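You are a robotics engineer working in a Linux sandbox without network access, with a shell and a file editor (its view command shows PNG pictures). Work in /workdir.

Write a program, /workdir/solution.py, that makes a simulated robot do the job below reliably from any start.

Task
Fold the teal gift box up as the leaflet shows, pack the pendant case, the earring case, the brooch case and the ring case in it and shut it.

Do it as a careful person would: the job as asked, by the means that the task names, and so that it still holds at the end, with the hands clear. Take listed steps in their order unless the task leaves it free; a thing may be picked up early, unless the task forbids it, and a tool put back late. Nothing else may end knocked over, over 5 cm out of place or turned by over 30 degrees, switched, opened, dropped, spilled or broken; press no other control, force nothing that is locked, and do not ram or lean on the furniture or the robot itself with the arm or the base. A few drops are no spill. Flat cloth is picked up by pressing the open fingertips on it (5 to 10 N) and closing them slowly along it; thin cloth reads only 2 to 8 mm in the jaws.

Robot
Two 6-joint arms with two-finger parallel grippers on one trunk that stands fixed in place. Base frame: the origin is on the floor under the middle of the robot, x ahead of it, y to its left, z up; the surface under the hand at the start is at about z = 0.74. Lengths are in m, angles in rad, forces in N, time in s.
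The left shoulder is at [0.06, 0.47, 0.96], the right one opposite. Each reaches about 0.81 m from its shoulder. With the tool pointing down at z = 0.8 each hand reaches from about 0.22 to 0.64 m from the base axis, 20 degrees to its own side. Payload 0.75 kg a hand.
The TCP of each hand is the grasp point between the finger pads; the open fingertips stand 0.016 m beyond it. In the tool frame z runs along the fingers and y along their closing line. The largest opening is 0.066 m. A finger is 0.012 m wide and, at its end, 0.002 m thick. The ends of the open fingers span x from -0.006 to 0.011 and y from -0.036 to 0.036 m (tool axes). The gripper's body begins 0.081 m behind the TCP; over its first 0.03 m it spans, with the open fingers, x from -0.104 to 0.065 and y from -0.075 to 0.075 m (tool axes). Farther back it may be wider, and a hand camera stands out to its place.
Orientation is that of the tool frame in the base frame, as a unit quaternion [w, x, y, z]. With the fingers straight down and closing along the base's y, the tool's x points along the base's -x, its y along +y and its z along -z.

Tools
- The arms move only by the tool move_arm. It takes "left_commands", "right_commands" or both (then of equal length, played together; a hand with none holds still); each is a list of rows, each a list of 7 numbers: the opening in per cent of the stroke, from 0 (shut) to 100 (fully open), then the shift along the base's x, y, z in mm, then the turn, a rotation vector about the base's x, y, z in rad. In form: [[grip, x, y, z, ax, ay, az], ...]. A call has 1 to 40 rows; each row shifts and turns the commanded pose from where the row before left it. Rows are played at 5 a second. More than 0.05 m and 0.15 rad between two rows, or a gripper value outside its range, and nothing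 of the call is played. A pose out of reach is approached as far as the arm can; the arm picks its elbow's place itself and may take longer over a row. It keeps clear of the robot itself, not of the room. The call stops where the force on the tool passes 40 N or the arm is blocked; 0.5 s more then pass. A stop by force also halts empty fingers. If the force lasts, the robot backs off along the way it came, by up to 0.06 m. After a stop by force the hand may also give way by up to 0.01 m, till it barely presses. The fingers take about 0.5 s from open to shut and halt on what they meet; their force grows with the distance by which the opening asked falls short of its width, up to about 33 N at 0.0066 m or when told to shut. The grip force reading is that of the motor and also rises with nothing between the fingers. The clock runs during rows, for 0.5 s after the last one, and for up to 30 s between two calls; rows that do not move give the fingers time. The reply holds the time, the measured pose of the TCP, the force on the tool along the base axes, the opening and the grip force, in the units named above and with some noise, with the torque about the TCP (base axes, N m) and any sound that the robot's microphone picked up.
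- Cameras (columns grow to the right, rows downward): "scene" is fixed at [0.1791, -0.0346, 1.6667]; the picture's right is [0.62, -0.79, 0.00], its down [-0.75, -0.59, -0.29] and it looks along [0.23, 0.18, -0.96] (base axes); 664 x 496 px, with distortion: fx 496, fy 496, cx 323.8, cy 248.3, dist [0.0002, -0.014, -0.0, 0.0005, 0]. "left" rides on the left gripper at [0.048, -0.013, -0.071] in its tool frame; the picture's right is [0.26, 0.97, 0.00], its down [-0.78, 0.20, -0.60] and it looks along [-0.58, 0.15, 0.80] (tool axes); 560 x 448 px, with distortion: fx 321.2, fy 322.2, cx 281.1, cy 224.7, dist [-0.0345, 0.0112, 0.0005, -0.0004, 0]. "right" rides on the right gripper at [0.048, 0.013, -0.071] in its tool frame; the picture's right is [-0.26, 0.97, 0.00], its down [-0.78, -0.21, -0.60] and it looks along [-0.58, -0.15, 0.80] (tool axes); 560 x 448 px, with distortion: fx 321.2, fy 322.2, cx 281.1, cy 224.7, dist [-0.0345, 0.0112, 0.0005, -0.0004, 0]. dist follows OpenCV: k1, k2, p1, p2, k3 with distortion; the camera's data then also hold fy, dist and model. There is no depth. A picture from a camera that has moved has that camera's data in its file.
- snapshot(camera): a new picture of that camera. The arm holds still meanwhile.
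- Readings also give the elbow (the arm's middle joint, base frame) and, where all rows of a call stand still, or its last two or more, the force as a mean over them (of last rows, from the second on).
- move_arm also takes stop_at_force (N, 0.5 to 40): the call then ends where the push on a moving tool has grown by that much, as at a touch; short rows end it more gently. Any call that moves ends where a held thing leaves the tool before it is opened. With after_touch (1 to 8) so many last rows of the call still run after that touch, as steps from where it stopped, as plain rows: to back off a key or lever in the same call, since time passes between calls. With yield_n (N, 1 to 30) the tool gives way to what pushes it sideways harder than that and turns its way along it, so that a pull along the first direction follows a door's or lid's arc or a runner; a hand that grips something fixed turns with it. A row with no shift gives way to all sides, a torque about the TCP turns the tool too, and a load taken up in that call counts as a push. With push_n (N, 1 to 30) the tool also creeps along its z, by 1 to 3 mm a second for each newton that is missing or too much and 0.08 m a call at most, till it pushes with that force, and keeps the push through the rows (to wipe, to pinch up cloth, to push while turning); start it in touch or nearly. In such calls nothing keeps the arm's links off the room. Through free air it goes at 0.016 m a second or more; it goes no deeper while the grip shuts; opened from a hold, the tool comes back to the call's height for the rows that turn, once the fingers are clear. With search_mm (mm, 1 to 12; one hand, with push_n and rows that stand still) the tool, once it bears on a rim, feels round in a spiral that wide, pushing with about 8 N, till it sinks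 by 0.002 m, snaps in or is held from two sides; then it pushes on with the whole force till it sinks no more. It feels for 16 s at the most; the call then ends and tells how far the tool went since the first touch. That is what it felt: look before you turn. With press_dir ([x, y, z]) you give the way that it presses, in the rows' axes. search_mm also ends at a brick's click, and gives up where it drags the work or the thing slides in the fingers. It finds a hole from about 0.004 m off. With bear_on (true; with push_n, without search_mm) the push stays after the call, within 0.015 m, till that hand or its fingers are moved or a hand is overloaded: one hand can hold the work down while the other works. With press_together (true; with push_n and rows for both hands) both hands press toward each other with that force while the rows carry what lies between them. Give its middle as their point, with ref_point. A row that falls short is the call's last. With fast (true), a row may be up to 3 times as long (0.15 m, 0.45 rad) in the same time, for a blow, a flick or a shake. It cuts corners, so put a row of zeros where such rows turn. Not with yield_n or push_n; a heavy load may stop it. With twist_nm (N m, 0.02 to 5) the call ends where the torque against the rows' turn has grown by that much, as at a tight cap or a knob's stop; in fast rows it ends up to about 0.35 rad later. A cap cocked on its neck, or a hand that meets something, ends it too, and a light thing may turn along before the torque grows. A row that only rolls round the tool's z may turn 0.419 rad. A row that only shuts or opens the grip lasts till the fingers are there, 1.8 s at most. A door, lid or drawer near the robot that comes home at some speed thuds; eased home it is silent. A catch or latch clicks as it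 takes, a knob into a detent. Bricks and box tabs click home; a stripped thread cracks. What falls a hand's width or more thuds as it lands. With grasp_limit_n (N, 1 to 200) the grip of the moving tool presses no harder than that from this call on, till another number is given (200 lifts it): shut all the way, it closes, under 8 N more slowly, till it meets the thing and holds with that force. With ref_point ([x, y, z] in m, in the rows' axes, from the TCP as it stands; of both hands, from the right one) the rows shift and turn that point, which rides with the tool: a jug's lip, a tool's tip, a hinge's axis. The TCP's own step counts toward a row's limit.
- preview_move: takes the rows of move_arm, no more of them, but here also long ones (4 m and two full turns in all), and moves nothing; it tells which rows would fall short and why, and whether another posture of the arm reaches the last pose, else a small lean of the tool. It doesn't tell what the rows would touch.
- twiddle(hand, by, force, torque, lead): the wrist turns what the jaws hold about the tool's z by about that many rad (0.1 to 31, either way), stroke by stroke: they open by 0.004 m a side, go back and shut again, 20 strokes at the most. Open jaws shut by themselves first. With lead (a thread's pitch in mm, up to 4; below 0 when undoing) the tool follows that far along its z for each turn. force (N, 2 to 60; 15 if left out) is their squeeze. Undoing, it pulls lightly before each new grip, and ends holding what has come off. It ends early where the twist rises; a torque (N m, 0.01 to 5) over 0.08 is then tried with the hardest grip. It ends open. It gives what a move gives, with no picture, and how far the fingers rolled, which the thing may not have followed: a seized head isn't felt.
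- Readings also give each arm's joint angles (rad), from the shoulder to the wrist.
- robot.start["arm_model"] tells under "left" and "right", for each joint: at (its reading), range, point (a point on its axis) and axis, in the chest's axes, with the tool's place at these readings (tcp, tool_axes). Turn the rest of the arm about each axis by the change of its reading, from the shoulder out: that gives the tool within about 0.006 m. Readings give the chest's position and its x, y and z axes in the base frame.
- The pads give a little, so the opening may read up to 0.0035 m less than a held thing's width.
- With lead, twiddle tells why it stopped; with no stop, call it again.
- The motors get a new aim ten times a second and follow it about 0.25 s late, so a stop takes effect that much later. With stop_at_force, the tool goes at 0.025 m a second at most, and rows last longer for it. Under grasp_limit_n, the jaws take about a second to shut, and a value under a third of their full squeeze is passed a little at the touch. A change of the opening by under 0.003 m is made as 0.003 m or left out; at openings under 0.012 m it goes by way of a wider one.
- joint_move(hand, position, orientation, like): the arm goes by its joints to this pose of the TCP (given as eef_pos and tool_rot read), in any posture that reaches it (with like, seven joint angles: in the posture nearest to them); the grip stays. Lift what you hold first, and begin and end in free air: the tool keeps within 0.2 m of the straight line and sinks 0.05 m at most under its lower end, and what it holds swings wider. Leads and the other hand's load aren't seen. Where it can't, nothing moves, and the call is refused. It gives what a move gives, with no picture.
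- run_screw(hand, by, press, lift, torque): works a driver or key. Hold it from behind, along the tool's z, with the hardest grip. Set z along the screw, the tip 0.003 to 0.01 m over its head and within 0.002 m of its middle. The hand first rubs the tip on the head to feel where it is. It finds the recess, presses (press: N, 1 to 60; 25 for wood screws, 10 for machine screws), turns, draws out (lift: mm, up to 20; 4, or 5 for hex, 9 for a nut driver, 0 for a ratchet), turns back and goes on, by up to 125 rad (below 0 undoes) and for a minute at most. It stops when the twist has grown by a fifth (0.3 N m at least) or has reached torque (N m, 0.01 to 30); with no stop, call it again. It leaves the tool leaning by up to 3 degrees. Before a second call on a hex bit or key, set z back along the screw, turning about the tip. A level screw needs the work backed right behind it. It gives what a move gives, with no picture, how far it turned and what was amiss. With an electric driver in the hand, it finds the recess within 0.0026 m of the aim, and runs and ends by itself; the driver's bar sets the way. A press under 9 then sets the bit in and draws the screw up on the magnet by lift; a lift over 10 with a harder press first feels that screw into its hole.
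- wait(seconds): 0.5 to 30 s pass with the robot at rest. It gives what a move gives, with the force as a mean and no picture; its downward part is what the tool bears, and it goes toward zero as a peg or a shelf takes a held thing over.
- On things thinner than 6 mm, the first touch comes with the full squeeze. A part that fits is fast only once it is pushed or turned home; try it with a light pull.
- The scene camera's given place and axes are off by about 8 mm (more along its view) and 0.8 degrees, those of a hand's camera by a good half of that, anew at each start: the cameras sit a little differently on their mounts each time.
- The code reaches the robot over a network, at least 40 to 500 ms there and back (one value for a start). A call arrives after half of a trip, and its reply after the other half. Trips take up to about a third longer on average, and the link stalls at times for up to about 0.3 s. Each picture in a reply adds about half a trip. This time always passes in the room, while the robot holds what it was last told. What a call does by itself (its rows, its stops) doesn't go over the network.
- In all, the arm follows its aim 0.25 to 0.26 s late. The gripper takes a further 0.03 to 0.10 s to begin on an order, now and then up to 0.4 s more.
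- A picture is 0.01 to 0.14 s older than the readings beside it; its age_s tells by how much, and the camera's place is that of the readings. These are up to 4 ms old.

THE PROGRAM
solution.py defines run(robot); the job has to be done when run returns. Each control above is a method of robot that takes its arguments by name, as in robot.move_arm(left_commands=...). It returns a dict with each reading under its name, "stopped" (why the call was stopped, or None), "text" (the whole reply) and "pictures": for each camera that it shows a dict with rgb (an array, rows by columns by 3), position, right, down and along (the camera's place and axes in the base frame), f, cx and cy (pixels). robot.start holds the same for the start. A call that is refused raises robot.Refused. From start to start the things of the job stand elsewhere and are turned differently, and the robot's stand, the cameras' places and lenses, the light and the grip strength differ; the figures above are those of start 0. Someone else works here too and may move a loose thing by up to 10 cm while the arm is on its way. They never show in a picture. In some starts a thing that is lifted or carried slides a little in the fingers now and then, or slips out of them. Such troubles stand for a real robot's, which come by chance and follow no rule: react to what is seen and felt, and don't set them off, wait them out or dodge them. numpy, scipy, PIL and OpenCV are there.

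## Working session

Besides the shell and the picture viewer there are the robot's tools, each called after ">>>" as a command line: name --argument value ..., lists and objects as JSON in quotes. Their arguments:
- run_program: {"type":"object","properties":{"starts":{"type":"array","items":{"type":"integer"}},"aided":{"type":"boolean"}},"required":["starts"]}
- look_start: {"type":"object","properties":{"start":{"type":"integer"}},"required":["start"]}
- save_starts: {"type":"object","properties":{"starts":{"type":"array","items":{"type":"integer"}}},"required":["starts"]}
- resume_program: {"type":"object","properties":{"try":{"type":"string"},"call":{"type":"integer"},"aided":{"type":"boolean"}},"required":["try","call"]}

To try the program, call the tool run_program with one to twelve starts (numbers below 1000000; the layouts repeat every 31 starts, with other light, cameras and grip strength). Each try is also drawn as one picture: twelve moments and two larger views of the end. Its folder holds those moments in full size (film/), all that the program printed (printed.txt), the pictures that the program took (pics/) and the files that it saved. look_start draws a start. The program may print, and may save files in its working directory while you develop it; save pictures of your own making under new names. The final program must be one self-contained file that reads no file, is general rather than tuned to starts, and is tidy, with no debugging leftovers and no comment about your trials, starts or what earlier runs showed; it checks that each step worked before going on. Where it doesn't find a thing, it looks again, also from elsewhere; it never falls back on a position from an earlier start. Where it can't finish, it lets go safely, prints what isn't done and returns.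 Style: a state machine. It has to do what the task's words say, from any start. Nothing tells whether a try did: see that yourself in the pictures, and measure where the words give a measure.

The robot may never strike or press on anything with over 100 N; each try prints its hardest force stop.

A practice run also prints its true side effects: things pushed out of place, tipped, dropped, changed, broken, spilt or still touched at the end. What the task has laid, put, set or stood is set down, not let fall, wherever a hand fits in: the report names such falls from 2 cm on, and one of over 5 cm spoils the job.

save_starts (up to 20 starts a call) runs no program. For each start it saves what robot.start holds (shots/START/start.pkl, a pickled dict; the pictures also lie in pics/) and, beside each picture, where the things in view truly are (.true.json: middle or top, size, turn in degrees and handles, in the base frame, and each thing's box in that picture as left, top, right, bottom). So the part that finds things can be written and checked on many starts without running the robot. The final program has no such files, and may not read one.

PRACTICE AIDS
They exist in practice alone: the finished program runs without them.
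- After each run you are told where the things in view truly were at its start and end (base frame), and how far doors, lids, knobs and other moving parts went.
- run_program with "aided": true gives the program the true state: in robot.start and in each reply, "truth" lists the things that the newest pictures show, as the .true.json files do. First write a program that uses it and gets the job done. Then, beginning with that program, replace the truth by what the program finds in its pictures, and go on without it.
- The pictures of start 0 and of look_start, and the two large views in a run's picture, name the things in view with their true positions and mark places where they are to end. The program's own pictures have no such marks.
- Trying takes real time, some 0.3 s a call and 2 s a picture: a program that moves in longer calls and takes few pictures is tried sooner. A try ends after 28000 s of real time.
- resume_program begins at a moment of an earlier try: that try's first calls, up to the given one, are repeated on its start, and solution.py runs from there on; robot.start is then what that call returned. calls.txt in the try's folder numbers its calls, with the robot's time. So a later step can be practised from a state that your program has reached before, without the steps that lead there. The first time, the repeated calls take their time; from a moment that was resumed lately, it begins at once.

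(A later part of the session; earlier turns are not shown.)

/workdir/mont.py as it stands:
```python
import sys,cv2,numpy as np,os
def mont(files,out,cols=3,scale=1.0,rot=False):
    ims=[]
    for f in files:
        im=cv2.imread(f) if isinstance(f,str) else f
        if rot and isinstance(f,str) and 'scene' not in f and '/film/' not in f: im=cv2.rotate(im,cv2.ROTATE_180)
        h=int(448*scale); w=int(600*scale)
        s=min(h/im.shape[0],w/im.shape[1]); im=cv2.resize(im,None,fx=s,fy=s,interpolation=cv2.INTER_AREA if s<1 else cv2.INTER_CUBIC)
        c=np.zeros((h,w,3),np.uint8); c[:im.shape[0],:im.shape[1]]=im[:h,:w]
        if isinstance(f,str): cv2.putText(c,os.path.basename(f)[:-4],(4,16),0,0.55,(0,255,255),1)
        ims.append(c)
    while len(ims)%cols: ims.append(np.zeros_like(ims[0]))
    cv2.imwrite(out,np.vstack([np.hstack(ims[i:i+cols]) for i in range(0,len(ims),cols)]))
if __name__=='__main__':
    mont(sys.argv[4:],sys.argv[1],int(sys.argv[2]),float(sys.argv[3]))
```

```bash
cd /workdir; W=150 ./L 195 213 070_start7 | grep -v "^ *!" | sed -E 's/ Ls [0-9]+.*$//' ; echo; for s in 34 35 36 37 15 26; do echo "== $s"; awk '/PLAN.* lift/{n=$0; getline a; if (a ~ /look l|look r/) {p=7; print substr(n,1,70)}} p>0 && /^ *[0-9]+   (grip 12|grip 200)/{print} {p--}' runs/070_start$s/log.txt | grep -A2 inner | sed -E 's/ Ls [0-9]+.*$//; s/ T [0-9]+ [-0-9]+ 74[12]//; s/ +/ /g'| cut -c1-130; done
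```

```text
195 grip 200 l [-69 32 22] miss [ 2.6 -0.6 -0.6] F [-1 0 1] w 30.0 | y-110 t0 fr 1 top 0 in -0
198 look l ok 118/148 0.99 B 394 154 y-110.2 | y-110 t0 fr 1 top 0 in -0
198 PLAN 0s lift the inner left 0.32 [0.015, 0.0, -1.0] [] 
200 look l ok 105/122 0.98 B 395 149 y-109.5 | y-110 t0 fr 1 top 0 in -0
201 f [0, -3, 0] l [ -13 -128 4] miss [ 2. -4.5 2.5] F [ -4 -11 27] w 59.7 | y-110 t0 fr 1 top 0 in -0
203 grip 12 l [ -13 -130 3] miss [0.1 0.4 0.3] F [1 0 0] w 57.8 | y-110 t0 fr 1 top 0 in -0
204 f [0, -3, 50] l [ -15 -117 17] miss [ 0.4 -0.2 -0.1] F [-1 -4 2] w 0.0 | y-110 t0 fr 0 top 0 in -0
205 grip 200 l [ -14 -117 17] miss [0.6 0.6 0. ] F [-3 -5 1] w 4.0 | y-110 t0 fr 0 top 0 in -0
206 f [0, -3, 50] l [ -15 -124 49] miss [ 0.1 0.4 -0.2] F [ 3 4 -2] w 66.0 | y-110 t0 fr -0 top 1 in -0
208 look l ok 70/78 0.98 B 404 148 y-109.8 in 5 ['in 9(19)'] | y-110 t0 fr -0 top 1 in -0
208 PLAN 0s lift the inner left 0.37 [0.0, 0.0, -1.0] [] 
210 look l ok 80/84 0.97 B 405 147 y-109.9 | y-110 t0 fr -0 top 1 in -0
212 f [0, -6, 0] l [ 0 -127 5] miss [-0.3 -0.6 0.1] F [0 0 0] w 66.0 | y-110 t0 fr -0 top 1 in -0
212 TROUBLE the left hand was stopped: stopped in row 14 (left hand): the force on the tool passed its limit at 42 N (the readings are from after the 
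END 237 {'lift the inner': 4} ['the left hand was stopped: stopped in row 14 (left hand): the force on the tool passed its limit at 42 N (the readings

== 34
209 PLAN 0s lift the inner left 0.31 [0.0, 0.0, -1.0] [] 
213 grip 12 l [ 1 -123 3] miss [ 1.2 -0.3 -0.4] F [ 0 -3 22] w 59.5 | y-2 t0 fr -0 top 1 in 1
215 grip 200 l [ -6 -112 6] miss [ -6.2 4.3 -12.7] F [ 3 -1 5] w 3.4 | y-2 t0 fr -0 top 7 in -1
== 35
216 PLAN 0s lift the inner left 0.40 [0.0, 0.0, -1.0] [] 
220 grip 12 l [ -5 -132 0] miss [-4.9 -8.5 -0.5] F [-10 -13 29] w 52.5 | y-77 t0 fr -0 top 0 in 0
222 grip 200 l [ -3 -125 16] miss [-3.3 -8.2 -0.8] F [-4 -8 16] w 48.3 | y-76 t0 fr -0 top 7 in -1
== 36
227 PLAN 0s lift the inner left 0.24 [0.015, -0.262, -1.0] [] 
231 grip 12 l [ -17 -125 3] miss [-1.5 -1.5 -1.3] F [ 3 -5 21] w 59.5 | y3 t0 fr -0 top 0 in 0
234 grip 200 l [ -17 -121 20] miss [-0. -0. 0.1] F [-2 1 2] w 53.4 | y3 t0 fr -0 top 10 in -1
== 37
207 PLAN 0s lift the inner left 0.37 [0.015, 0.0, -1.0] [] 
211 grip 12 l [ -11 -125 2] miss [ 4.4 -1.9 1.2] F [ 6 -7 21] w 58.9 | y-14 t0 fr -0 top 0 in 0
213 grip 200 l [ -12 -121 18] miss [ 3.2 -4.1 1.8] F [ 6 -8 18] w 53.4 | y-14 t0 fr -0 top 10 in -1
== 15
195 PLAN 0s lift the inner right 0.22 [0.0, 0.0, -1.0] [] 
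199 grip 12 r [ 3 -125 1] miss [ 2.6 -1.5 0.6] F [ 1 -9 20] w 56.9 | y-41 t0 fr -0 top 0 in 0
201 grip 200 r [ 4 -119 12] miss [ 3.7 -2.7 -3.8] F [ 1 -10 14] w 31.7 | y-40 t0 fr -0 top 7 in -0
== 26
235 PLAN 0s lift the inner left 0.22 [0.0, 0.0, -1.0] [] 
239 grip 12 l [ -1 -128 2] miss [-1.5 -4.4 0.7] F [ 3 -8 16] w 51.2 | y5 t0 fr -0 top 0 in 0
241 grip 200 l [ -6 -111 5] miss [ -5.8 6.1 -10.8] F [-1 1 0] w 4.0 | y3 t0 fr -0 top 4 in -1
244 PLAN 0s lift the inner left 0.24 [0.015, -0.262, -1.0] [] 
248 grip 12 l [ -16 -130 3] miss [-1.2 -6.9 1.4] F [ 4 -14 18] w 31.0 | y4 t0 fr -1 top 3 in -0
250 grip 200 l [ -19 -117 12] miss [-3.8 1. -5.3] F [ 2 -6 12] w 32.0 | y4 t0 fr -2 top 2 in 5
```

```bash
cd /workdir/runs/070_start7; grep look log.txt | sed -E 's/ (fr|Ls|Rs|LF|RF|LB|RB) -?[0-9]+\??//g; s/ +/ /g' | awk '$1>150' | cut -c1-130; python3 ../../mont.py ../../m.jpg 3 0.95 o198.jpg o200.jpg o208.jpg
```

```text
155 look r ok 68/68 0.99 B 374 171 y-97.6 | T 365 169 741 y-98 t0 
166 look r ok 253/264 0.98 B 373 171 y-98.0 ['RF 84(12)'] | T 366 170 741 y-98 t0 
168 look r ok 208/241 0.98 B 373 172 y-98.4 | T 366 170 741 y-98 t0 
175 look l ok 52/65 0.95 B 377 171 y-98.7 | T 366 170 742 y-98 t0 
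187 look l ok 117/133 0.98 B 378 171 y-100.2 ['RB 84(18)'] | T 370 170 742 y-100 t0 
189 look s ok 351/414 0.95 B 378 171 y-100.1 | T 370 170 742 y-100 t0 top 0 in -0 
191 look l ok 76/76 0.99 B 378 173 y-100.0 | T 370 170 742 y-100 t0 top 0 in -0 
198 look l ok 118/148 0.99 B 394 154 y-110.2 | T 385 151 742 y-110 t0 top 0 in -0 
200 look l ok 105/122 0.98 B 395 149 y-109.5 | T 385 151 742 y-110 t0 top 0 in -0 
208 look l ok 70/78 0.98 B 404 148 y-109.8 in 5 ['in 9(19)'] | T 395 147 742 y-110 t0 top 1 in -0 
210 look l ok 80/84 0.97 B 405 147 y-109.9 | T 395 147 742 y-110 t0 top 1 in -0 OFF [('LF', 80, '87'), ('top', -6, '1'), ('in', 7,
218 look s ok 364/408 0.96 B 404 149 y-109.8 | T 395 147 742 y-110 t0 top 1 in -0 OFF [('top', -6, '1'), ('in', 7, '-0')]
220 look l ok 123/133 0.95 B 404 148 y-109.8 in 3 ['in 3(18)'] | T 395 147 742 y-110 t0 top 1 in -0 
222 look l ok 48/48 0.99 B 403 149 y-109.8 | T 395 147 742 y-110 t0 top 1 in -0 
230 look s ok 363/408 0.96 B 404 149 y-109.8 | T 395 147 742 y-110 t0 top 1 in -0 
232 look l ok 124/134 0.97 B 404 148 y-109.8 in 2 ['in 3(18)'] | T 395 147 742 y-110 t0 top 1 in -0 
```

View /workdir/m.jpg

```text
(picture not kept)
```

```bash
cd /workdir; sed -n 1,330p src/b_vision.py
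```

```text
# ---------------------------------------------------------------- pictures

class Picture:
    """A picture with the lens distortion taken out, and the arm's joints when it was taken."""

    def __init__(self, camera, data, joints, openings):
        self.camera, self.joints, self.openings = camera, joints, openings
        self.focal = np.array([data["f"], data.get("fy", data["f"])])
        self.centre = np.array([data["cx"], data["cy"]])
        axes = Rotation.from_matrix(np.array([data["right"], data["down"], data["along"]], float).T)
        self.given = frame(axes.as_matrix(), data["position"])
        lens = np.array([[self.focal[0], 0, self.centre[0]], [0, self.focal[1], self.centre[1]], [0, 0, 1]])
        self.height, self.width = data["rgb"].shape[:2]
        maps = cv2.initUndistortRectifyMap(lens, np.array(data.get("dist", np.zeros(5)), float), None, lens,
                                           (self.width, self.height), cv2.CV_32FC1)
        rgb = cv2.remap(np.asarray(data["rgb"], np.float32), *maps, cv2.INTER_LINEAR, borderMode=cv2.BORDER_REPLICATE)
        self.rgb = cv2.GaussianBlur(rgb, (0, 0), 0.7)
        red, green, blue = np.moveaxis(self.rgb, 2, 0)
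        self.teal = green - 1.1 * red - np.maximum(0, blue - 1.15 * green)
        self.is_teal = (green > 1.45 * red + 4) & (green > 0.78 * blue) & (blue > 0.6 * green)
        share = self.teal / (green + 8)
        self.level, usual = np.median(np.c_[self.teal[self.is_teal], share[self.is_teal]].tolist() or [(30, 0.6)], axis=0)
        self.evidence = np.where(self.is_teal, np.clip(4 * share / usual - 2.4, -1, 1), -1)

    def pixels(self, pose, points):
        """Where points fall in the picture from this camera pose, and their depths."""
        local = carry(inverse(pose), points)
        return local[:, :2] / np.maximum(local[:, 2:], 1e-3) * self.focal + self.centre, local[:, 2]

    def rays(self, pose, pixels):
        """Directions through pixels, scaled to a depth of one."""
        return np.c_[(pixels - self.centre) / self.focal, np.ones(len(pixels))] @ pose[:3, :3].T

    def inside(self, pixels, margin=3):
        return ((pixels > margin) & (pixels < (self.width - 1 - margin, self.height - 1 - margin))).all(axis=1)

    def at(self, image, pixels):
        index = np.clip(np.round(pixels), 0, (self.width - 1, self.height - 1)).astype(int)
        return image[index[..., 1], index[..., 0]]

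    def slopes(self, pose, points, across):
        """How far each point's pixel moves along `across` per metre that the point moves."""
        local = carry(inverse(pose), points)
        weighed = across * self.focal / local[:, 2:]
        return np.c_[weighed, -(weighed * local[:, :2]).sum(axis=1) / local[:, 2]] @ pose[:3, :3].T

    def falling_edges(self, image, pixels, across, reach, least):
        """Where the image falls most steeply along `across`, near each pixel, and if it does at all."""
        steps = np.arange(-np.ceil(reach.max()) - 1.5, np.ceil(reach.max()) + 1.6, 0.5)
        spots = pixels[:, None] + steps[None, :, None] * across[:, None]
        profile = map_coordinates(image, [spots[..., 1], spots[..., 0]], order=1, mode="nearest")
        fall, steps = profile[:, :-4] - profile[:, 4:], steps[2:-2]
        peak = (fall[:, 1:-1] >= fall[:, :-2]) & (fall[:, 1:-1] > fall[:, 2:])
        off = abs(steps[1:-1]) / reach[:, None]
        merit = np.where(peak & (off <= 1), np.sqrt(np.maximum(fall[:, 1:-1], 0)) * (1 - 0.6 * off), 0)
        best, row = merit.argmax(axis=1) + 1, np.arange(len(pixels))
        before, top, after = fall[row, best - 1], fall[row, best], fall[row, best + 1]
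        offset = steps[best] + 0.25 * np.clip((before - after) / np.minimum(before - 2 * top + after, -1e-3), -1, 1)
        return offset, (merit.max(axis=1) > 0) & (top > least)


# ---------------------------------------------------------------- what is believed of the world

class Belief:
    """A joint estimate of the arms' and cameras' errors and of the box's place and creases."""

    MOUNT = np.array([0.003, 0.003, 0.007] + [0.006] * 3)
    SCENE = np.array([0.01] * 3 + [0.015] * 3)
    COARSE = 6                                 # pixels to one cell of a silhouette
    JITTER = np.array([0.0002] * 3 + [0.001] * 3)
    # Lines on a fingertip's outline: a point, a direction, a length and the way into the finger.
    TIP_LINES = [((1.0, -0.05, 16.0), (1, 0.006, 0), 6, (0, 0.7, -0.7)),
                 ((-1.48, 0.0, 14.0), (-0.346, 0.092, -1), 14, (0.7, 0.7, 0)),
                 ((9.26, 2.24, 14.0), (0.21, 0.41, -1), 14, (-0.7, -0.7, 0))]

    def __init__(self):
        self.chains = {side: Chain(side) for side in ("left", "right")}
        blocks = [("left", Chain.ERRORS), ("right", Chain.ERRORS), ("left camera", self.MOUNT),
                  ("right camera", self.MOUNT), ("scene camera", self.SCENE), ("jitter", self.JITTER),
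                  ("place", [0.02, 0.02, 0.1]), ("lift", [1e-4, 3e-4, 3e-4]), ("creases", [1e-3] * len(CREASES))]
        ends = np.cumsum([len(spread) for _, spread in blocks])
        self.part = {name: np.arange(end - len(spread), end) for (name, spread), end in zip(blocks, ends)}
        self.part.update({name: self.part["creases"][i:i + 1] for i, name in enumerate(CREASES)})
        self.mean = np.zeros(ends[-1])
        self.cov = np.diag(np.concatenate([spread for _, spread in blocks]) ** 2)
        self.packed = {}                       # the frames of the cases in the box, in the box frame
        self.locked = ()                       # the creases that can no longer move
        self.loaded = None                     # the hand that carries a case

    def __getitem__(self, name):
        return self.mean[self.part[name]]

    def angle(self, name):
        return float(self[name][0])

    def spread(self, name):
        return np.sqrt(np.diag(self.cov)[self.part[name]])

    def state(self):
        return self.mean.copy(), self.cov.copy()

    def restore(self, state):
        self.mean, self.cov = state[0].copy(), state[1].copy()

    def guess(self, name, value, spread):
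        """Forget what was known of one part."""
        index = self.part[name]
        self.cov[index, :] = self.cov[:, index] = 0
        self.mean[index], self.cov[index, index] = value, np.square(spread)

    def loosen(self, name, spread):
        self.cov[self.part[name], self.part[name]] += np.square(spread)

    def disturb(self, shift, bend=0.0):
        """Allow for the box having slid, and for its standing panels having been bent."""
        self.loosen("place", [shift, shift, shift / 0.2])
        self.loosen("creases", bend * np.clip(abs(self["creases"]) / (20 * DEG), 0.2, 1) * ~np.isin(CREASES, self.locked))

    def lock_front(self):
        for name, angle in LATCHED.items():
            self.guess(name, angle * DEG, 0.5 * DEG)
        self.locked = list(LATCHED)

    def box(self):
        (x, y, yaw), (z, pitch, roll) = self["place"], self["lift"]
        return frame(turn([pitch, roll, 0]) @ turn(yaw * EZ), (x, y, TABLE_Z + z))

    def angles(self):
        return dict(zip(CREASES, self["creases"]))

    def frames(self):
        return panel_frames(self.box(), self.angles())

    def tool(self, side, q):
        return self.chains[side].pose(q, self[side])

    def camera(self, picture):
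        pose, side = picture.given, picture.camera
        error, jitter = self[side + " camera"], self["jitter"]
        if side != "scene":
            q = picture.joints[side]
            pose = self.tool(side, q) @ inverse(self.chains[side].pose(q)) @ pose
        return pose @ frame(turn(error[3:] + jitter[3:]), error[:3] + jitter[:3])

    def _twists(self, pose_of, names):
        """How a pose moves with each of these parts: rows of (shift at the origin, turn)."""
        twists, base = np.zeros((len(self.mean), 6)), inverse(pose_of())
        for i in np.concatenate([self.part[name] for name in names]):
            self.mean[i] += 1e-6
            step = (pose_of() @ base - np.eye(4)) / 1e-6
            self.mean[i] -= 1e-6
            twists[i] = (*step[:3, 3], step[2, 1], step[0, 2], step[1, 0])
        return twists

    def hidden(self, picture, pose, margin, cases=True):
        """The pixels that the hands, the arms, the platform and the packed cases may cover."""
        mask, hulls = np.zeros((picture.height, picture.width), np.uint8), [PLATFORM]
        hulls += [points[ConvexHull(points).vertices]
                  for name, at in self.packed.items() if cases for points in [case_points(name, self.box() @ at)]]
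        for side, q in picture.joints.items():
            tool, _, points = self.chains[side].links(q, self[side])
            hulls += [carry(tool, finger_hull(s, picture.openings[side])) for s in (1, -1)]
            hulls += [carry(tool, block(-30, 38, -30, 30, -10, 30))] * (side == self.loaded)
            if side != picture.camera:
                cube = block(-35, 35, -35, 35, -35, 35)
                hulls += [carry(tool, part) for part in PALM]
                hulls += [np.r_[points[i] + cube, points[i + 1] + cube] for i in (1, 2)]
        for hull in hulls:
            dense = hull[:, None, None] + np.linspace(0, 1, 9)[:, None] * (hull - hull[:, None])[:, :, None]
            pixels, depth = picture.pixels(pose, dense.reshape(-1, 3))
            pixels = pixels[(depth > 0.012) & (abs(pixels) < 9000).all(axis=1)]
            if len(pixels) > 2:
                cv2.fillConvexPoly(mask, cv2.convexHull(pixels.astype(np.int32)), 1)
        return cv2.dilate(mask, np.ones((2 * margin + 1,) * 2, np.uint8)) > 0

    def box_edges(self, picture, hidden, panels=PANELS):
        """These panels' borders of teal that should show in a picture, and how they move with the estimate."""
        pose, frames = self.camera(picture), self.frames()
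        points = np.concatenate([carry(frames[s.panel], s.points) for s in SOLIDS])
        tangents = np.concatenate([s.tangents @ frames[s.panel][:3, :3].T for s in SOLIDS])
        owners = np.concatenate([[s.panel] * len(s.points) for s in SOLIDS])
        pixels, depth = picture.pixels(pose, points)
        keep = np.flatnonzero((depth > 0.02) & picture.inside(pixels) & ~picture.at(hidden, pixels)
                              & np.isin(owners, list(panels)))
        points, owners, pixels, depth = points[keep], owners[keep], pixels[keep], depth[keep]
        along = picture.pixels(pose, points + MM * tangents[keep])[0] - pixels + 1e-9
        across = unit(along[:, ::-1] * (1, -1))
        (near, behind), (far, ahead) = (cast(frames, pose[:3, 3], picture.rays(pose, pixels + s * across))
                                        for s in (-0.3, 0.3))
        nearest = np.minimum(near, far)
        keep = (behind != ahead) & (abs(nearest - depth) < 2.5 * MM)
        across[ahead] *= -1
        points, owners, pixels, across = points[keep], owners[keep], pixels[keep], across[keep]
        slopes = picture.slopes(pose, points, across)
        screws = np.c_[slopes, np.cross(points, slopes)]
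        moving = ["jitter", picture.camera + " camera"] + [picture.camera] * (picture.camera != "scene")
        twists = self._twists(self.box, ["place", "lift"]) - self._twists(lambda: self.camera(picture), moving)
        jacobian = screws @ twists.T
        for name in CREASES:
            hinge = frames[name]
            axis, pivot = hinge[:3, :3] @ PANELS[name].axis, carry(hinge, PANELS[name].pivot)
            borne = np.isin(owners, borne_by([name]))
            jacobian[:, self.part[name][0]] = borne * (screws @ np.r_[np.cross(pivot, axis), axis])
        return pixels, across, jacobian

    def tip_edges(self, picture):
        """The outline of the camera's own fingertips, in the form that box_edges gives."""
        side, pose = picture.camera, self.camera(picture)
        tool = self.tool(side, picture.joints[side])
        rows = []
        for s in (1, -1):
            flip, root = np.array([1, s, 1]), s * picture.openings[side] / 2 * EY
            for start, way, length, inward in self.TIP_LINES:
                for step in np.linspace(0, length, 8):
                    point = root + (start + step * unit(way)) * flip * MM
                    rows.append([point, point + unit(way) * flip * MM, point + np.array(inward) * flip * MM])
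        points = carry(tool, rows)
        pixels, ahead, within = (picture.pixels(pose, points[:, i])[0] for i in range(3))
        across = unit((ahead - pixels)[:, ::-1] * (1, -1))
        across *= np.sign(((within - pixels) * across).sum(axis=1))[:, None]
        slopes = picture.slopes(pose, points[:, 0], across)
        twists = self._twists(lambda: self.camera(picture), [side + " camera"])
        return pixels, across, -np.c_[slopes, np.cross(points[:, 0], slopes)] @ twists.T

    def _fit(self, picture, image, edges, least, noise, rounds):
        """Pull the estimate onto the picture's edges. Returns the miss of each edge point, in pixels."""
        prior, known = self.mean.copy(), np.linalg.inv(self.cov)
        doubt, information = self.cov, known
        for i in range(rounds):
            pixels, across, jacobian = edges()
            if len(pixels) < 8:
                self.mean = prior
                return np.full(len(pixels), np.inf)
            sway = np.sqrt(np.einsum("ij,jk,ik->i", jacobian, self.cov, jacobian)) * 0.6 ** i
            sway = np.maximum(sway, np.sqrt(np.einsum("ij,jk,ik->i", jacobian, doubt, jacobian)))
            reach = np.clip(2.5 * sway + 2, 2.5, 35)
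            offset, found = picture.falling_edges(image, pixels, across, reach, least)
            step = np.zeros(len(prior))
            for softness in (0.6, 0.4, 0.25, 0.2):
                miss = (offset - jacobian @ step) / np.maximum(softness * reach, 0.6)
                weight = found / (1 + miss ** 2) ** 1.5 / (noise * np.maximum(1, reach / 6)) ** 2
                information = known + jacobian.T @ (jacobian * weight[:, None])
                step = np.linalg.solve(information, jacobian.T @ (weight * offset) + known @ (prior - self.mean))
            self.mean = self.mean + step
            doubt = np.linalg.inv(information)
        self.cov = (doubt + doubt.T) / 2
        return np.where(found, abs(offset - jacobian @ step), np.inf)

    def fit_tips(self, picture):
        """Learn from the fingertips how the hand's camera sits. Returns the share of them found."""
        self.guess("jitter", 0, self.JITTER)
        light = picture.rgb.max(axis=2)
        finger = np.percentile(light[picture.height // 2:], 20)
        light = 40 * np.log(np.minimum(light, 2.5 * finger + 25) + 10)
        miss = self._fit(picture, light, lambda: self.tip_edges(picture), 4, 1.0, 8)
        return np.mean(miss < 1.2)

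    def agreement(self, picture, panels):
        """How many edge points of these panels show in a picture where they are expected, and of how many."""
        pose = self.camera(picture)
        pixels, across, _ = self.box_edges(picture, self.hidden(picture, pose, 7), panels)
        if not len(pixels):
            return 0, 0
        allowed = 1 + 0.5 * MM * picture.focal[0] / gap(pose, self.box())[0]
        offset, found = picture.falling_edges(picture.teal, pixels, across, np.full(len(pixels), allowed + 1),
                                              0.12 * picture.level)
        return (found & (abs(offset) < allowed)).sum(), len(pixels)

    def fit_box(self, picture, without=()):
        """Learn from the box's edges, those of some panels left out; a picture that disagrees teaches nothing."""
        before, panels = self.state(), [name for name in PANELS if name not in without]
        self.guess("jitter", 0, self.JITTER)
        hidden = self.hidden(picture, self.camera(picture), 7)
        self._fit(picture, picture.teal, lambda: self.box_edges(picture, hidden, panels), 0.12 * picture.level, 0.9, 8)
        pose, frames = self.camera(picture), self.frames()
        pixels = np.argwhere(~hidden[::8, ::8])[:, ::-1] * 8.0
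        depth, teal = cast(frames, pose[:3, 3], picture.rays(pose, pixels))
        teal &= depth < cast(frames, pose[:3, 3], picture.rays(pose, pixels), [s for s in SOLIDS if s.panel in without])[0]
        good, count = self.agreement(picture, panels)
        covered = picture.at(picture.is_teal, pixels[teal]).sum() / max(teal.sum(), 1)
        self.quality = good, count, covered
        if good >= max(20, 0.6 * count) and covered > 0.85:
            return True
        self.restore(before)
        return False

    def scan(self, picture, creases):
        """The angles of some creases that best explain a picture.

        Each comes with its lead over any angle far from it, as a share of the panel's size in the picture.
        """
        pose, box, angles = self.camera(picture), self.box(), self.angles()
        moving = [s for s in SOLIDS if s.panel in borne_by(with_top(dict.fromkeys(creases, 0.0)))]
        fine, coarse = np.arange(0, 97 if "back" in creases else 136, 3) * DEG, np.arange(0, 91, 18) * DEG
        grid = list(product(*[coarse] * len(creases)))

        def frames(state):
            return panel_frames(box, {**angles, **with_top(dict(zip(creases, state)))})

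        swept = [carry(frames(state)[s.panel], s.vertices) for state in grid + [fine[-1:]] for s in moving]
        pixels = np.clip(picture.pixels(pose, np.concatenate(swept))[0], -4000, 4000)
        region = cv2.fillConvexPoly(np.zeros(picture.teal.shape, np.uint8), cv2.convexHull(pixels.astype(np.int32)), 1)
        pixels = np.argwhere((cv2.dilate(region, np.ones((9, 9), np.uint8)) > 0) & ~self.hidden(picture, pose, 7))[:, ::-1]
        stride = max(1.0, len(pixels) / 8000)
        pixels = pixels[np.random.default_rng(0).permutation(len(pixels))[:8000]]
        rays, evidence = picture.rays(pose, pixels), stride * picture.at(picture.evidence, pixels)
        behind, teal_behind = cast(self.frames(), pose[:3, 3], rays, [s for s in SOLIDS if s not in moving])

        def score(state):
            depth, teal = cast(frames(state), pose[:3, 3], rays, moving)
            return evidence @ np.where(depth < behind, teal, teal_behind)

        state, leads = list(max([[angles[name] for name in creases]] + grid, key=score)), {}
        for i in list(range(len(creases))) * min(len(creases), 2):
            scores = np.array([score(state[:i] + [angle] + state[i + 1:]) for angle in fine])
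            state[i] = fine[scores.argmax()]
            solid = next(s for s in moving if s.panel == creases[i])
            depth = picture.pixels(pose, carry(frames(state)[solid.panel], solid.vertices))[1].mean()
            size = ConvexHull(solid.corners).volume * picture.focal.prod() / depth ** 2
            leads[creases[i]] = (scores.max() - scores[abs(fine - state[i]) > 13 * DEG].max()) / size
        return {name: (angle, leads[name]) for name, angle in zip(creases, state)}

    def outline_score(self, looks, place, angles):
        """How well the blank's silhouette covers the teal of some pictures and nothing else."""
        frames = panel_frames(placed(place), angles)
        corners = np.concatenate([carry(frames[s.panel], s.vertices[len(s.corners):]) for s in SOLIDS])
        score = 0.0
        for picture, pose, evidence in looks:
```

```bash
cd /workdir; F='s/ T [0-9]+ [-0-9]+ 74[12]//; s/ +/ /g'; echo == 12; grep -E "PLAN|\['[LR]s|TROUB" runs/070_start12/log.txt | sed -E "$F" | cut -c1-150 | head -24; echo == 34; W=175 ./L 255 345 070_start34 | grep -vE "look|bear" | sed -E 's/y-[0-9]+ t0//'
```

```text
== 12
 29 PLAN 0s lift the left side left 0.31 [0.0, 0.0, 1.0] [] 
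 38 look l ok 118/123 0.99 B 372 153 y-180.1 Ls 17 ['Ls 15(6)'] | y-180 t0 Ls 17 
 38 PLAN 1s fold the left side up left 0.18 [2.601, -0.03, 0.384, -0.262, -1.0] [([57, 91, 19], [0.384, 1.047, 1.571])] 
 57 look l ok 64/69 1.00 B 365 154 y-178.0 Ls 79 ['Ls 84(25)', 'Ls 81(26)'] | y-178 t0 Ls 79 
 57 PLAN 1s fold the left side up left 0.28 [2.601, 0.0, 0.384, -0.262, -1.0] [([57, 91, 19], [0.384, 1.047, 1.571])] 
 75 look l ok 53/60 1.00 B 364 155 y-176.9 Ls 81 ['Ls 84(28)', 'Ls 84(29)'] | y-177 t0 Ls 82 
 75 PLAN 1s lift the right side left 0.37 [0.0, 0.0, -1.0] [] 1 [ 378.5 170.3 -176.9]
 77 PLAN 1s lift the right side left 0.37 [0.0, 0.0, -1.0] [] 1 [ 378.7 170.4 -176.8]
 86 PLAN 0s lift the right side left 0.40 [0.0, 0.0, -1.0] [] 
 95 look l ok 115/116 0.99 B 382 167 y-176.7 Rs 18 ['Rs 21(6)'] | y-177 t0 Rs 18 
 95 PLAN 3s fold the right side up right 0.26 [2.601, 0.0, 0.559, 0.0, -1.0] [([-62, 0, 19], [0.0, 0.0, 3.142])] 4 [ 397.2 137.3 -136.7]
 97 PLAN 3s fold the right side up right 0.27 [2.601, 0.0, 0.384, 0.0, -1.0] [([-62, -42, 19], [0.0, 0.0, 3.142])] 5 [ 382.1 107.3 -126.7]
106 PLAN 1s fold the right side up right 0.36 [2.601, 0.0, 0.384, 0.0, -1.0] [([-62, -42, 19], [0.0, 0.0, 3.142])] 
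125 look r ok 146/205 0.99 B 384 108 y-126.5 Rs 86 ['Rs 18(4)'] | y-127 t0 Rs 18 OFF [('Ls', 75, '82'), ('Rs', 86, '18'), ('RB', -15, '1')]
128 look l ok 152/166 0.99 B 382 107 y-126.5 Rs 20 ['Rs 24(4)'] | y-127 t0 Rs 18 OFF [('Ls', 76, '82'), ('RB', -14, '1')]
128 PLAN 1s fold the left side up left 0.35 [2.601, 0.0, 0.559, 0.0, 1.0] [([62, 81, 19], [0.384, 0.0, 4.712])] 
131 TROUBLE the box has moved
139 look l ok 213/245 0.99 B 381 106 y-126.6 Ls 82 ['Ls 84(24)'] | y-127 t0 Ls 82 
139 PLAN 1s fold the right side up right 0.36 [2.601, 0.0, 0.384, 0.0, -1.0] [([-62, -42, 19], [0.0, 0.0, 3.142])] 
158 look r ok 202/247 0.98 B 382 106 y-126.4 Rs 15 ['Rs 21(5)'] | y-127 t0 Rs 18 OFF [('RB', 7, '1')]
158 PLAN 1s fold the left side up left 0.34 [2.601, 0.0, 0.559, 0.0, 1.0] [([62, 81, 19], [0.384, 0.0, 4.712])] 
== 34
255 f [45, 3, 7] l [85 0 22] miss [-1.4 -0.3 0.4] F [ 1 -1 3] w 30.1 |  fr 44 top 10 in 1 Ls 80? Rs 86 LF 87 RF 86
256 grip 15 l [85 0 20] miss [-1.8 0.2 -1.7] F [ 1 -1 7] w 2.2 |  fr 44 top 10 in 1 Ls 80? Rs 89 LF 87 RF 86
258 grip 200 l [ 42 -21 22] miss [-1.7 -0.7 -0.4] F [ 2 -2 -3] w 30.4 |  fr 43 top 10 in 1 Ls 80? Rs 86 LF 87 RF 86
261 TROUBLE no hand finds a way to crease the inner wall
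264 grip 200 l [ 85 -30 74] miss [-1.7 -1.3 -1.1] F [ 0 -2 -2] w 66.0 |  fr 43 top 10 in 1 Ls 80 Rs 86 LF 87 RF 86
269 PLAN 1s crease the inner wall left -0.05 [-0.03, 0.524, 1.0] [([96, -30, 51], [0.96, -1.833, 1.571])] 1 [ 401.1 281. -111. ]
271 PLAN 1s crease the inner wall left -0.05 [-0.03, 0.524, 1.0] [([96, -30, 51], [0.96, -1.833, 1.571])] 1 [ 401.4 280.8 -111. ]
274 f [43, 4, 8] l [-87 0 22] miss [-0.6 -0. 0.5] F [-1 1 2] w 30.1 |  fr 43 top 10 in 1 Ls 80 Rs 86? LF 87 RF 86
275 grip 15 l [-87 -1 21] miss [-0.6 -1.2 -1.1] F [0 0 9] w 2.2 |  fr 43 top 10 in 1 Ls 89 Rs 86? LF 87 RF 86
277 grip 200 l [-95 13 23] miss [-2.2 -0.9 0.4] F [ 0 -5 1] w 30.1 |  fr 43 top 10 in 1 Ls 80 Rs 86? LF 87 RF 86
280 PLAN 1s crease the inner wall left -0.01 [-0.03, 0.524, 1.0] [([91, -36, 53], [0.785, -1.833, 4.712])] 2 [ 402.9 251.7 -100.6]
282 PLAN 1s crease the inner wall left -0.01 [-0.03, 0.524, 1.0] [([91, -36, 53], [0.785, -1.833, 4.712])] 2 [ 403. 251.7 -100.6]
285 f [43, 5, 8] l [-87 0 23] miss [-0.9 0.1 1.7] F [0 2 2] w 30.1 |  fr 43 top 10 in 1 Ls 80 Rs 86? LF 87 RF 86
286 grip 15 l [-87 -1 21] miss [-0.1 -0.8 -0.6] F [ 2 -1 5] w 2.2 |  fr 43 top 10 in 1 Ls 89 Rs 86? LF 87 RF 86
288 grip 200 l [-60 -3 23] miss [-2.7 0.1 0.1] F [ 0 -2 1] w 30.1 |  fr 43 top 10 in 1 Ls 80 Rs 86? LF 87 RF 86
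291 PLAN 1s crease the inner wall left 0.03 [-0.03, 0.524, 1.0] [([93, -29, 53], [0.785, -1.833, 1.571])] 
300 f [43, 4, 9] r [ 80 -30 40] miss [-1.5 0.2 -1.6] F [ 7 -2 11] w 0.0 |  fr 43 top 10 in 1 Ls 80 Rs 86 LF 87 RF 86
304 f [43, 3, 10] l [ 29 -104 47] miss [-0.6 2.3 1.9] F [-1 -3 3] w 26.0 |  fr 43 top 10 in 1 Ls 80 Rs 86 LF 87 RF 86
305 grip 200.0 l [ 30 -104 47] miss [-0.4 2.7 1.8] F [-2 -7 4] w 1.9 |  fr 46 top 9 in 0 Ls 80 Rs 86 LF 87 RF 86
306 f [30, 15, 82] l [ 29 -97 40] miss [-1. 2.3 2.8] F [-2 -3 5] w 2.2 |  fr 34 top 27 in 64 Ls 80 Rs 86 LF 87 RF 86
308 f [38, 14, 38] l [ 29 -101 46] miss [-1. 1.1 0.8] F [ 3 5 -3] w 1.9 |  fr 41 top 12 in 36 Ls 80 Rs 86 LF 87 RF 86
309 grip 200 l [ 29 -101 46] miss [-1.4 1.2 0.6] F [ 2 4 -4] w 26.0 |  fr 41 top 12 in 36 Ls 80 Rs 86 LF 87 RF 86
321 PLAN 2s fold the inner wall down left 0.04 [0.03, 0.559, 0.524, 1.0] [([91, -11, 53], [0.785, -1.833, 4.712]), ([75, -60, 56], [0.96, -0.524, 4.712])] 
329 f [40, 20, 29] r [83 -1 41] miss [ 1.4 3.5 -0. ] F [ 3 -2 16] w 0.0 |  fr 41 top 12 in 36 Ls 80 Rs 86 LF 87 RF 86
332 h [88, 22, 50] l [-32 -55 50] miss [-2.1 0.1 -0.8] F [ 0 -5 4] w 47.7 |  fr 91 top 20 in 51 Ls 80 Rs 87 LF 92 RF 90
334 h [88, 55, 122] l [-32 -61 14] miss [-1.7 3. -0.3] F [ 0 -1 6] w 12.1 |  fr 91 top 51 in 122 Ls 87 Rs 88 LF 90 RF 90
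335 grip l [-32 -62 13] miss [-1.6 1.5 -1.4] F [-1 -1 4] w 8.1 |  fr 91 top 58 in 122 Ls 87 Rs 88 LF 90 RF 90
 ! 342 move_arm ["right hand out of reach, approached as far as the arm can: row 8 (row 8: the arm would meet the robot's body; short by 0.006 m and 0.017 rad)"]
343 f [88, 55, 122] r [ 66 -50 45] miss [-0.2 -0.3 0.2] F [-4 0 -1] w 0.0 |  fr 91 top 60 in 120 Ls 87 Rs 88 LF 90 RF 90
343 TROUBLE the right hand was stopped: out of reach
END 438 {'fold the right side up': 2, 'fold the inner wall down': 4} ['no hand finds a way to crease the inner wall', 'the right hand was stopped: out of reach', 'it did not w
```

```bash
cd /workdir; ls; wc -l src/*.py; cat mk.sh; cat x0.py
```

```text
L
LG
LL
PO
__pycache__
a.txt
an_fric.py
b.txt
calib_arm.py
calib_shape.py
ck.py
dev.py
dev0.py
dev1.py
dry.py
e1.py
e10.py
e11.py
e12.py
e13.py
e14.py
e15.py
e16.py
e17.py
e18.py
e19.py
e2.py
e20.py
e21.py
e22.py
e3.py
e4.py
e5.py
e6.py
e7.py
e8.py
e9.py
ed.py
ex.py
kin.py
lay.py
lib.py
m.jpg
m0.jpg
mk.sh
mont.py
pics
po.py
po0.txt
po1.txt
runs
shots
solution.py
src
src_old1
src_old2
start0
t.py
t1.py
t10.py
t11.py
t12.py
t13.py
t14.py
t15.py
t16.py
t17.py
t18.py
t2.py
t3.py
t30.py
t31.py
t32.py
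t33.py
t34.py
t35.py
t4.py
t5.py
t6.py
t7.py
t8.py
t9.py
tr.py
tv.py
v
x0.py
   344 src/a_geom.py
   447 src/b_vision.py
   260 src/c_motion.py
   303 src/d_plan.py
   239 src/e_strokes.py
   243 src/f_acts.py
   395 src/g_steps.py
   142 src/h_job.py
  2373 total
#!/bin/bash
cd /workdir; cat src/[a-z]_*.py dev.py "$@" > solution.py; python3 -m py_compile solution.py
Job.SETBACKS=4; Job.TRIES=3
```

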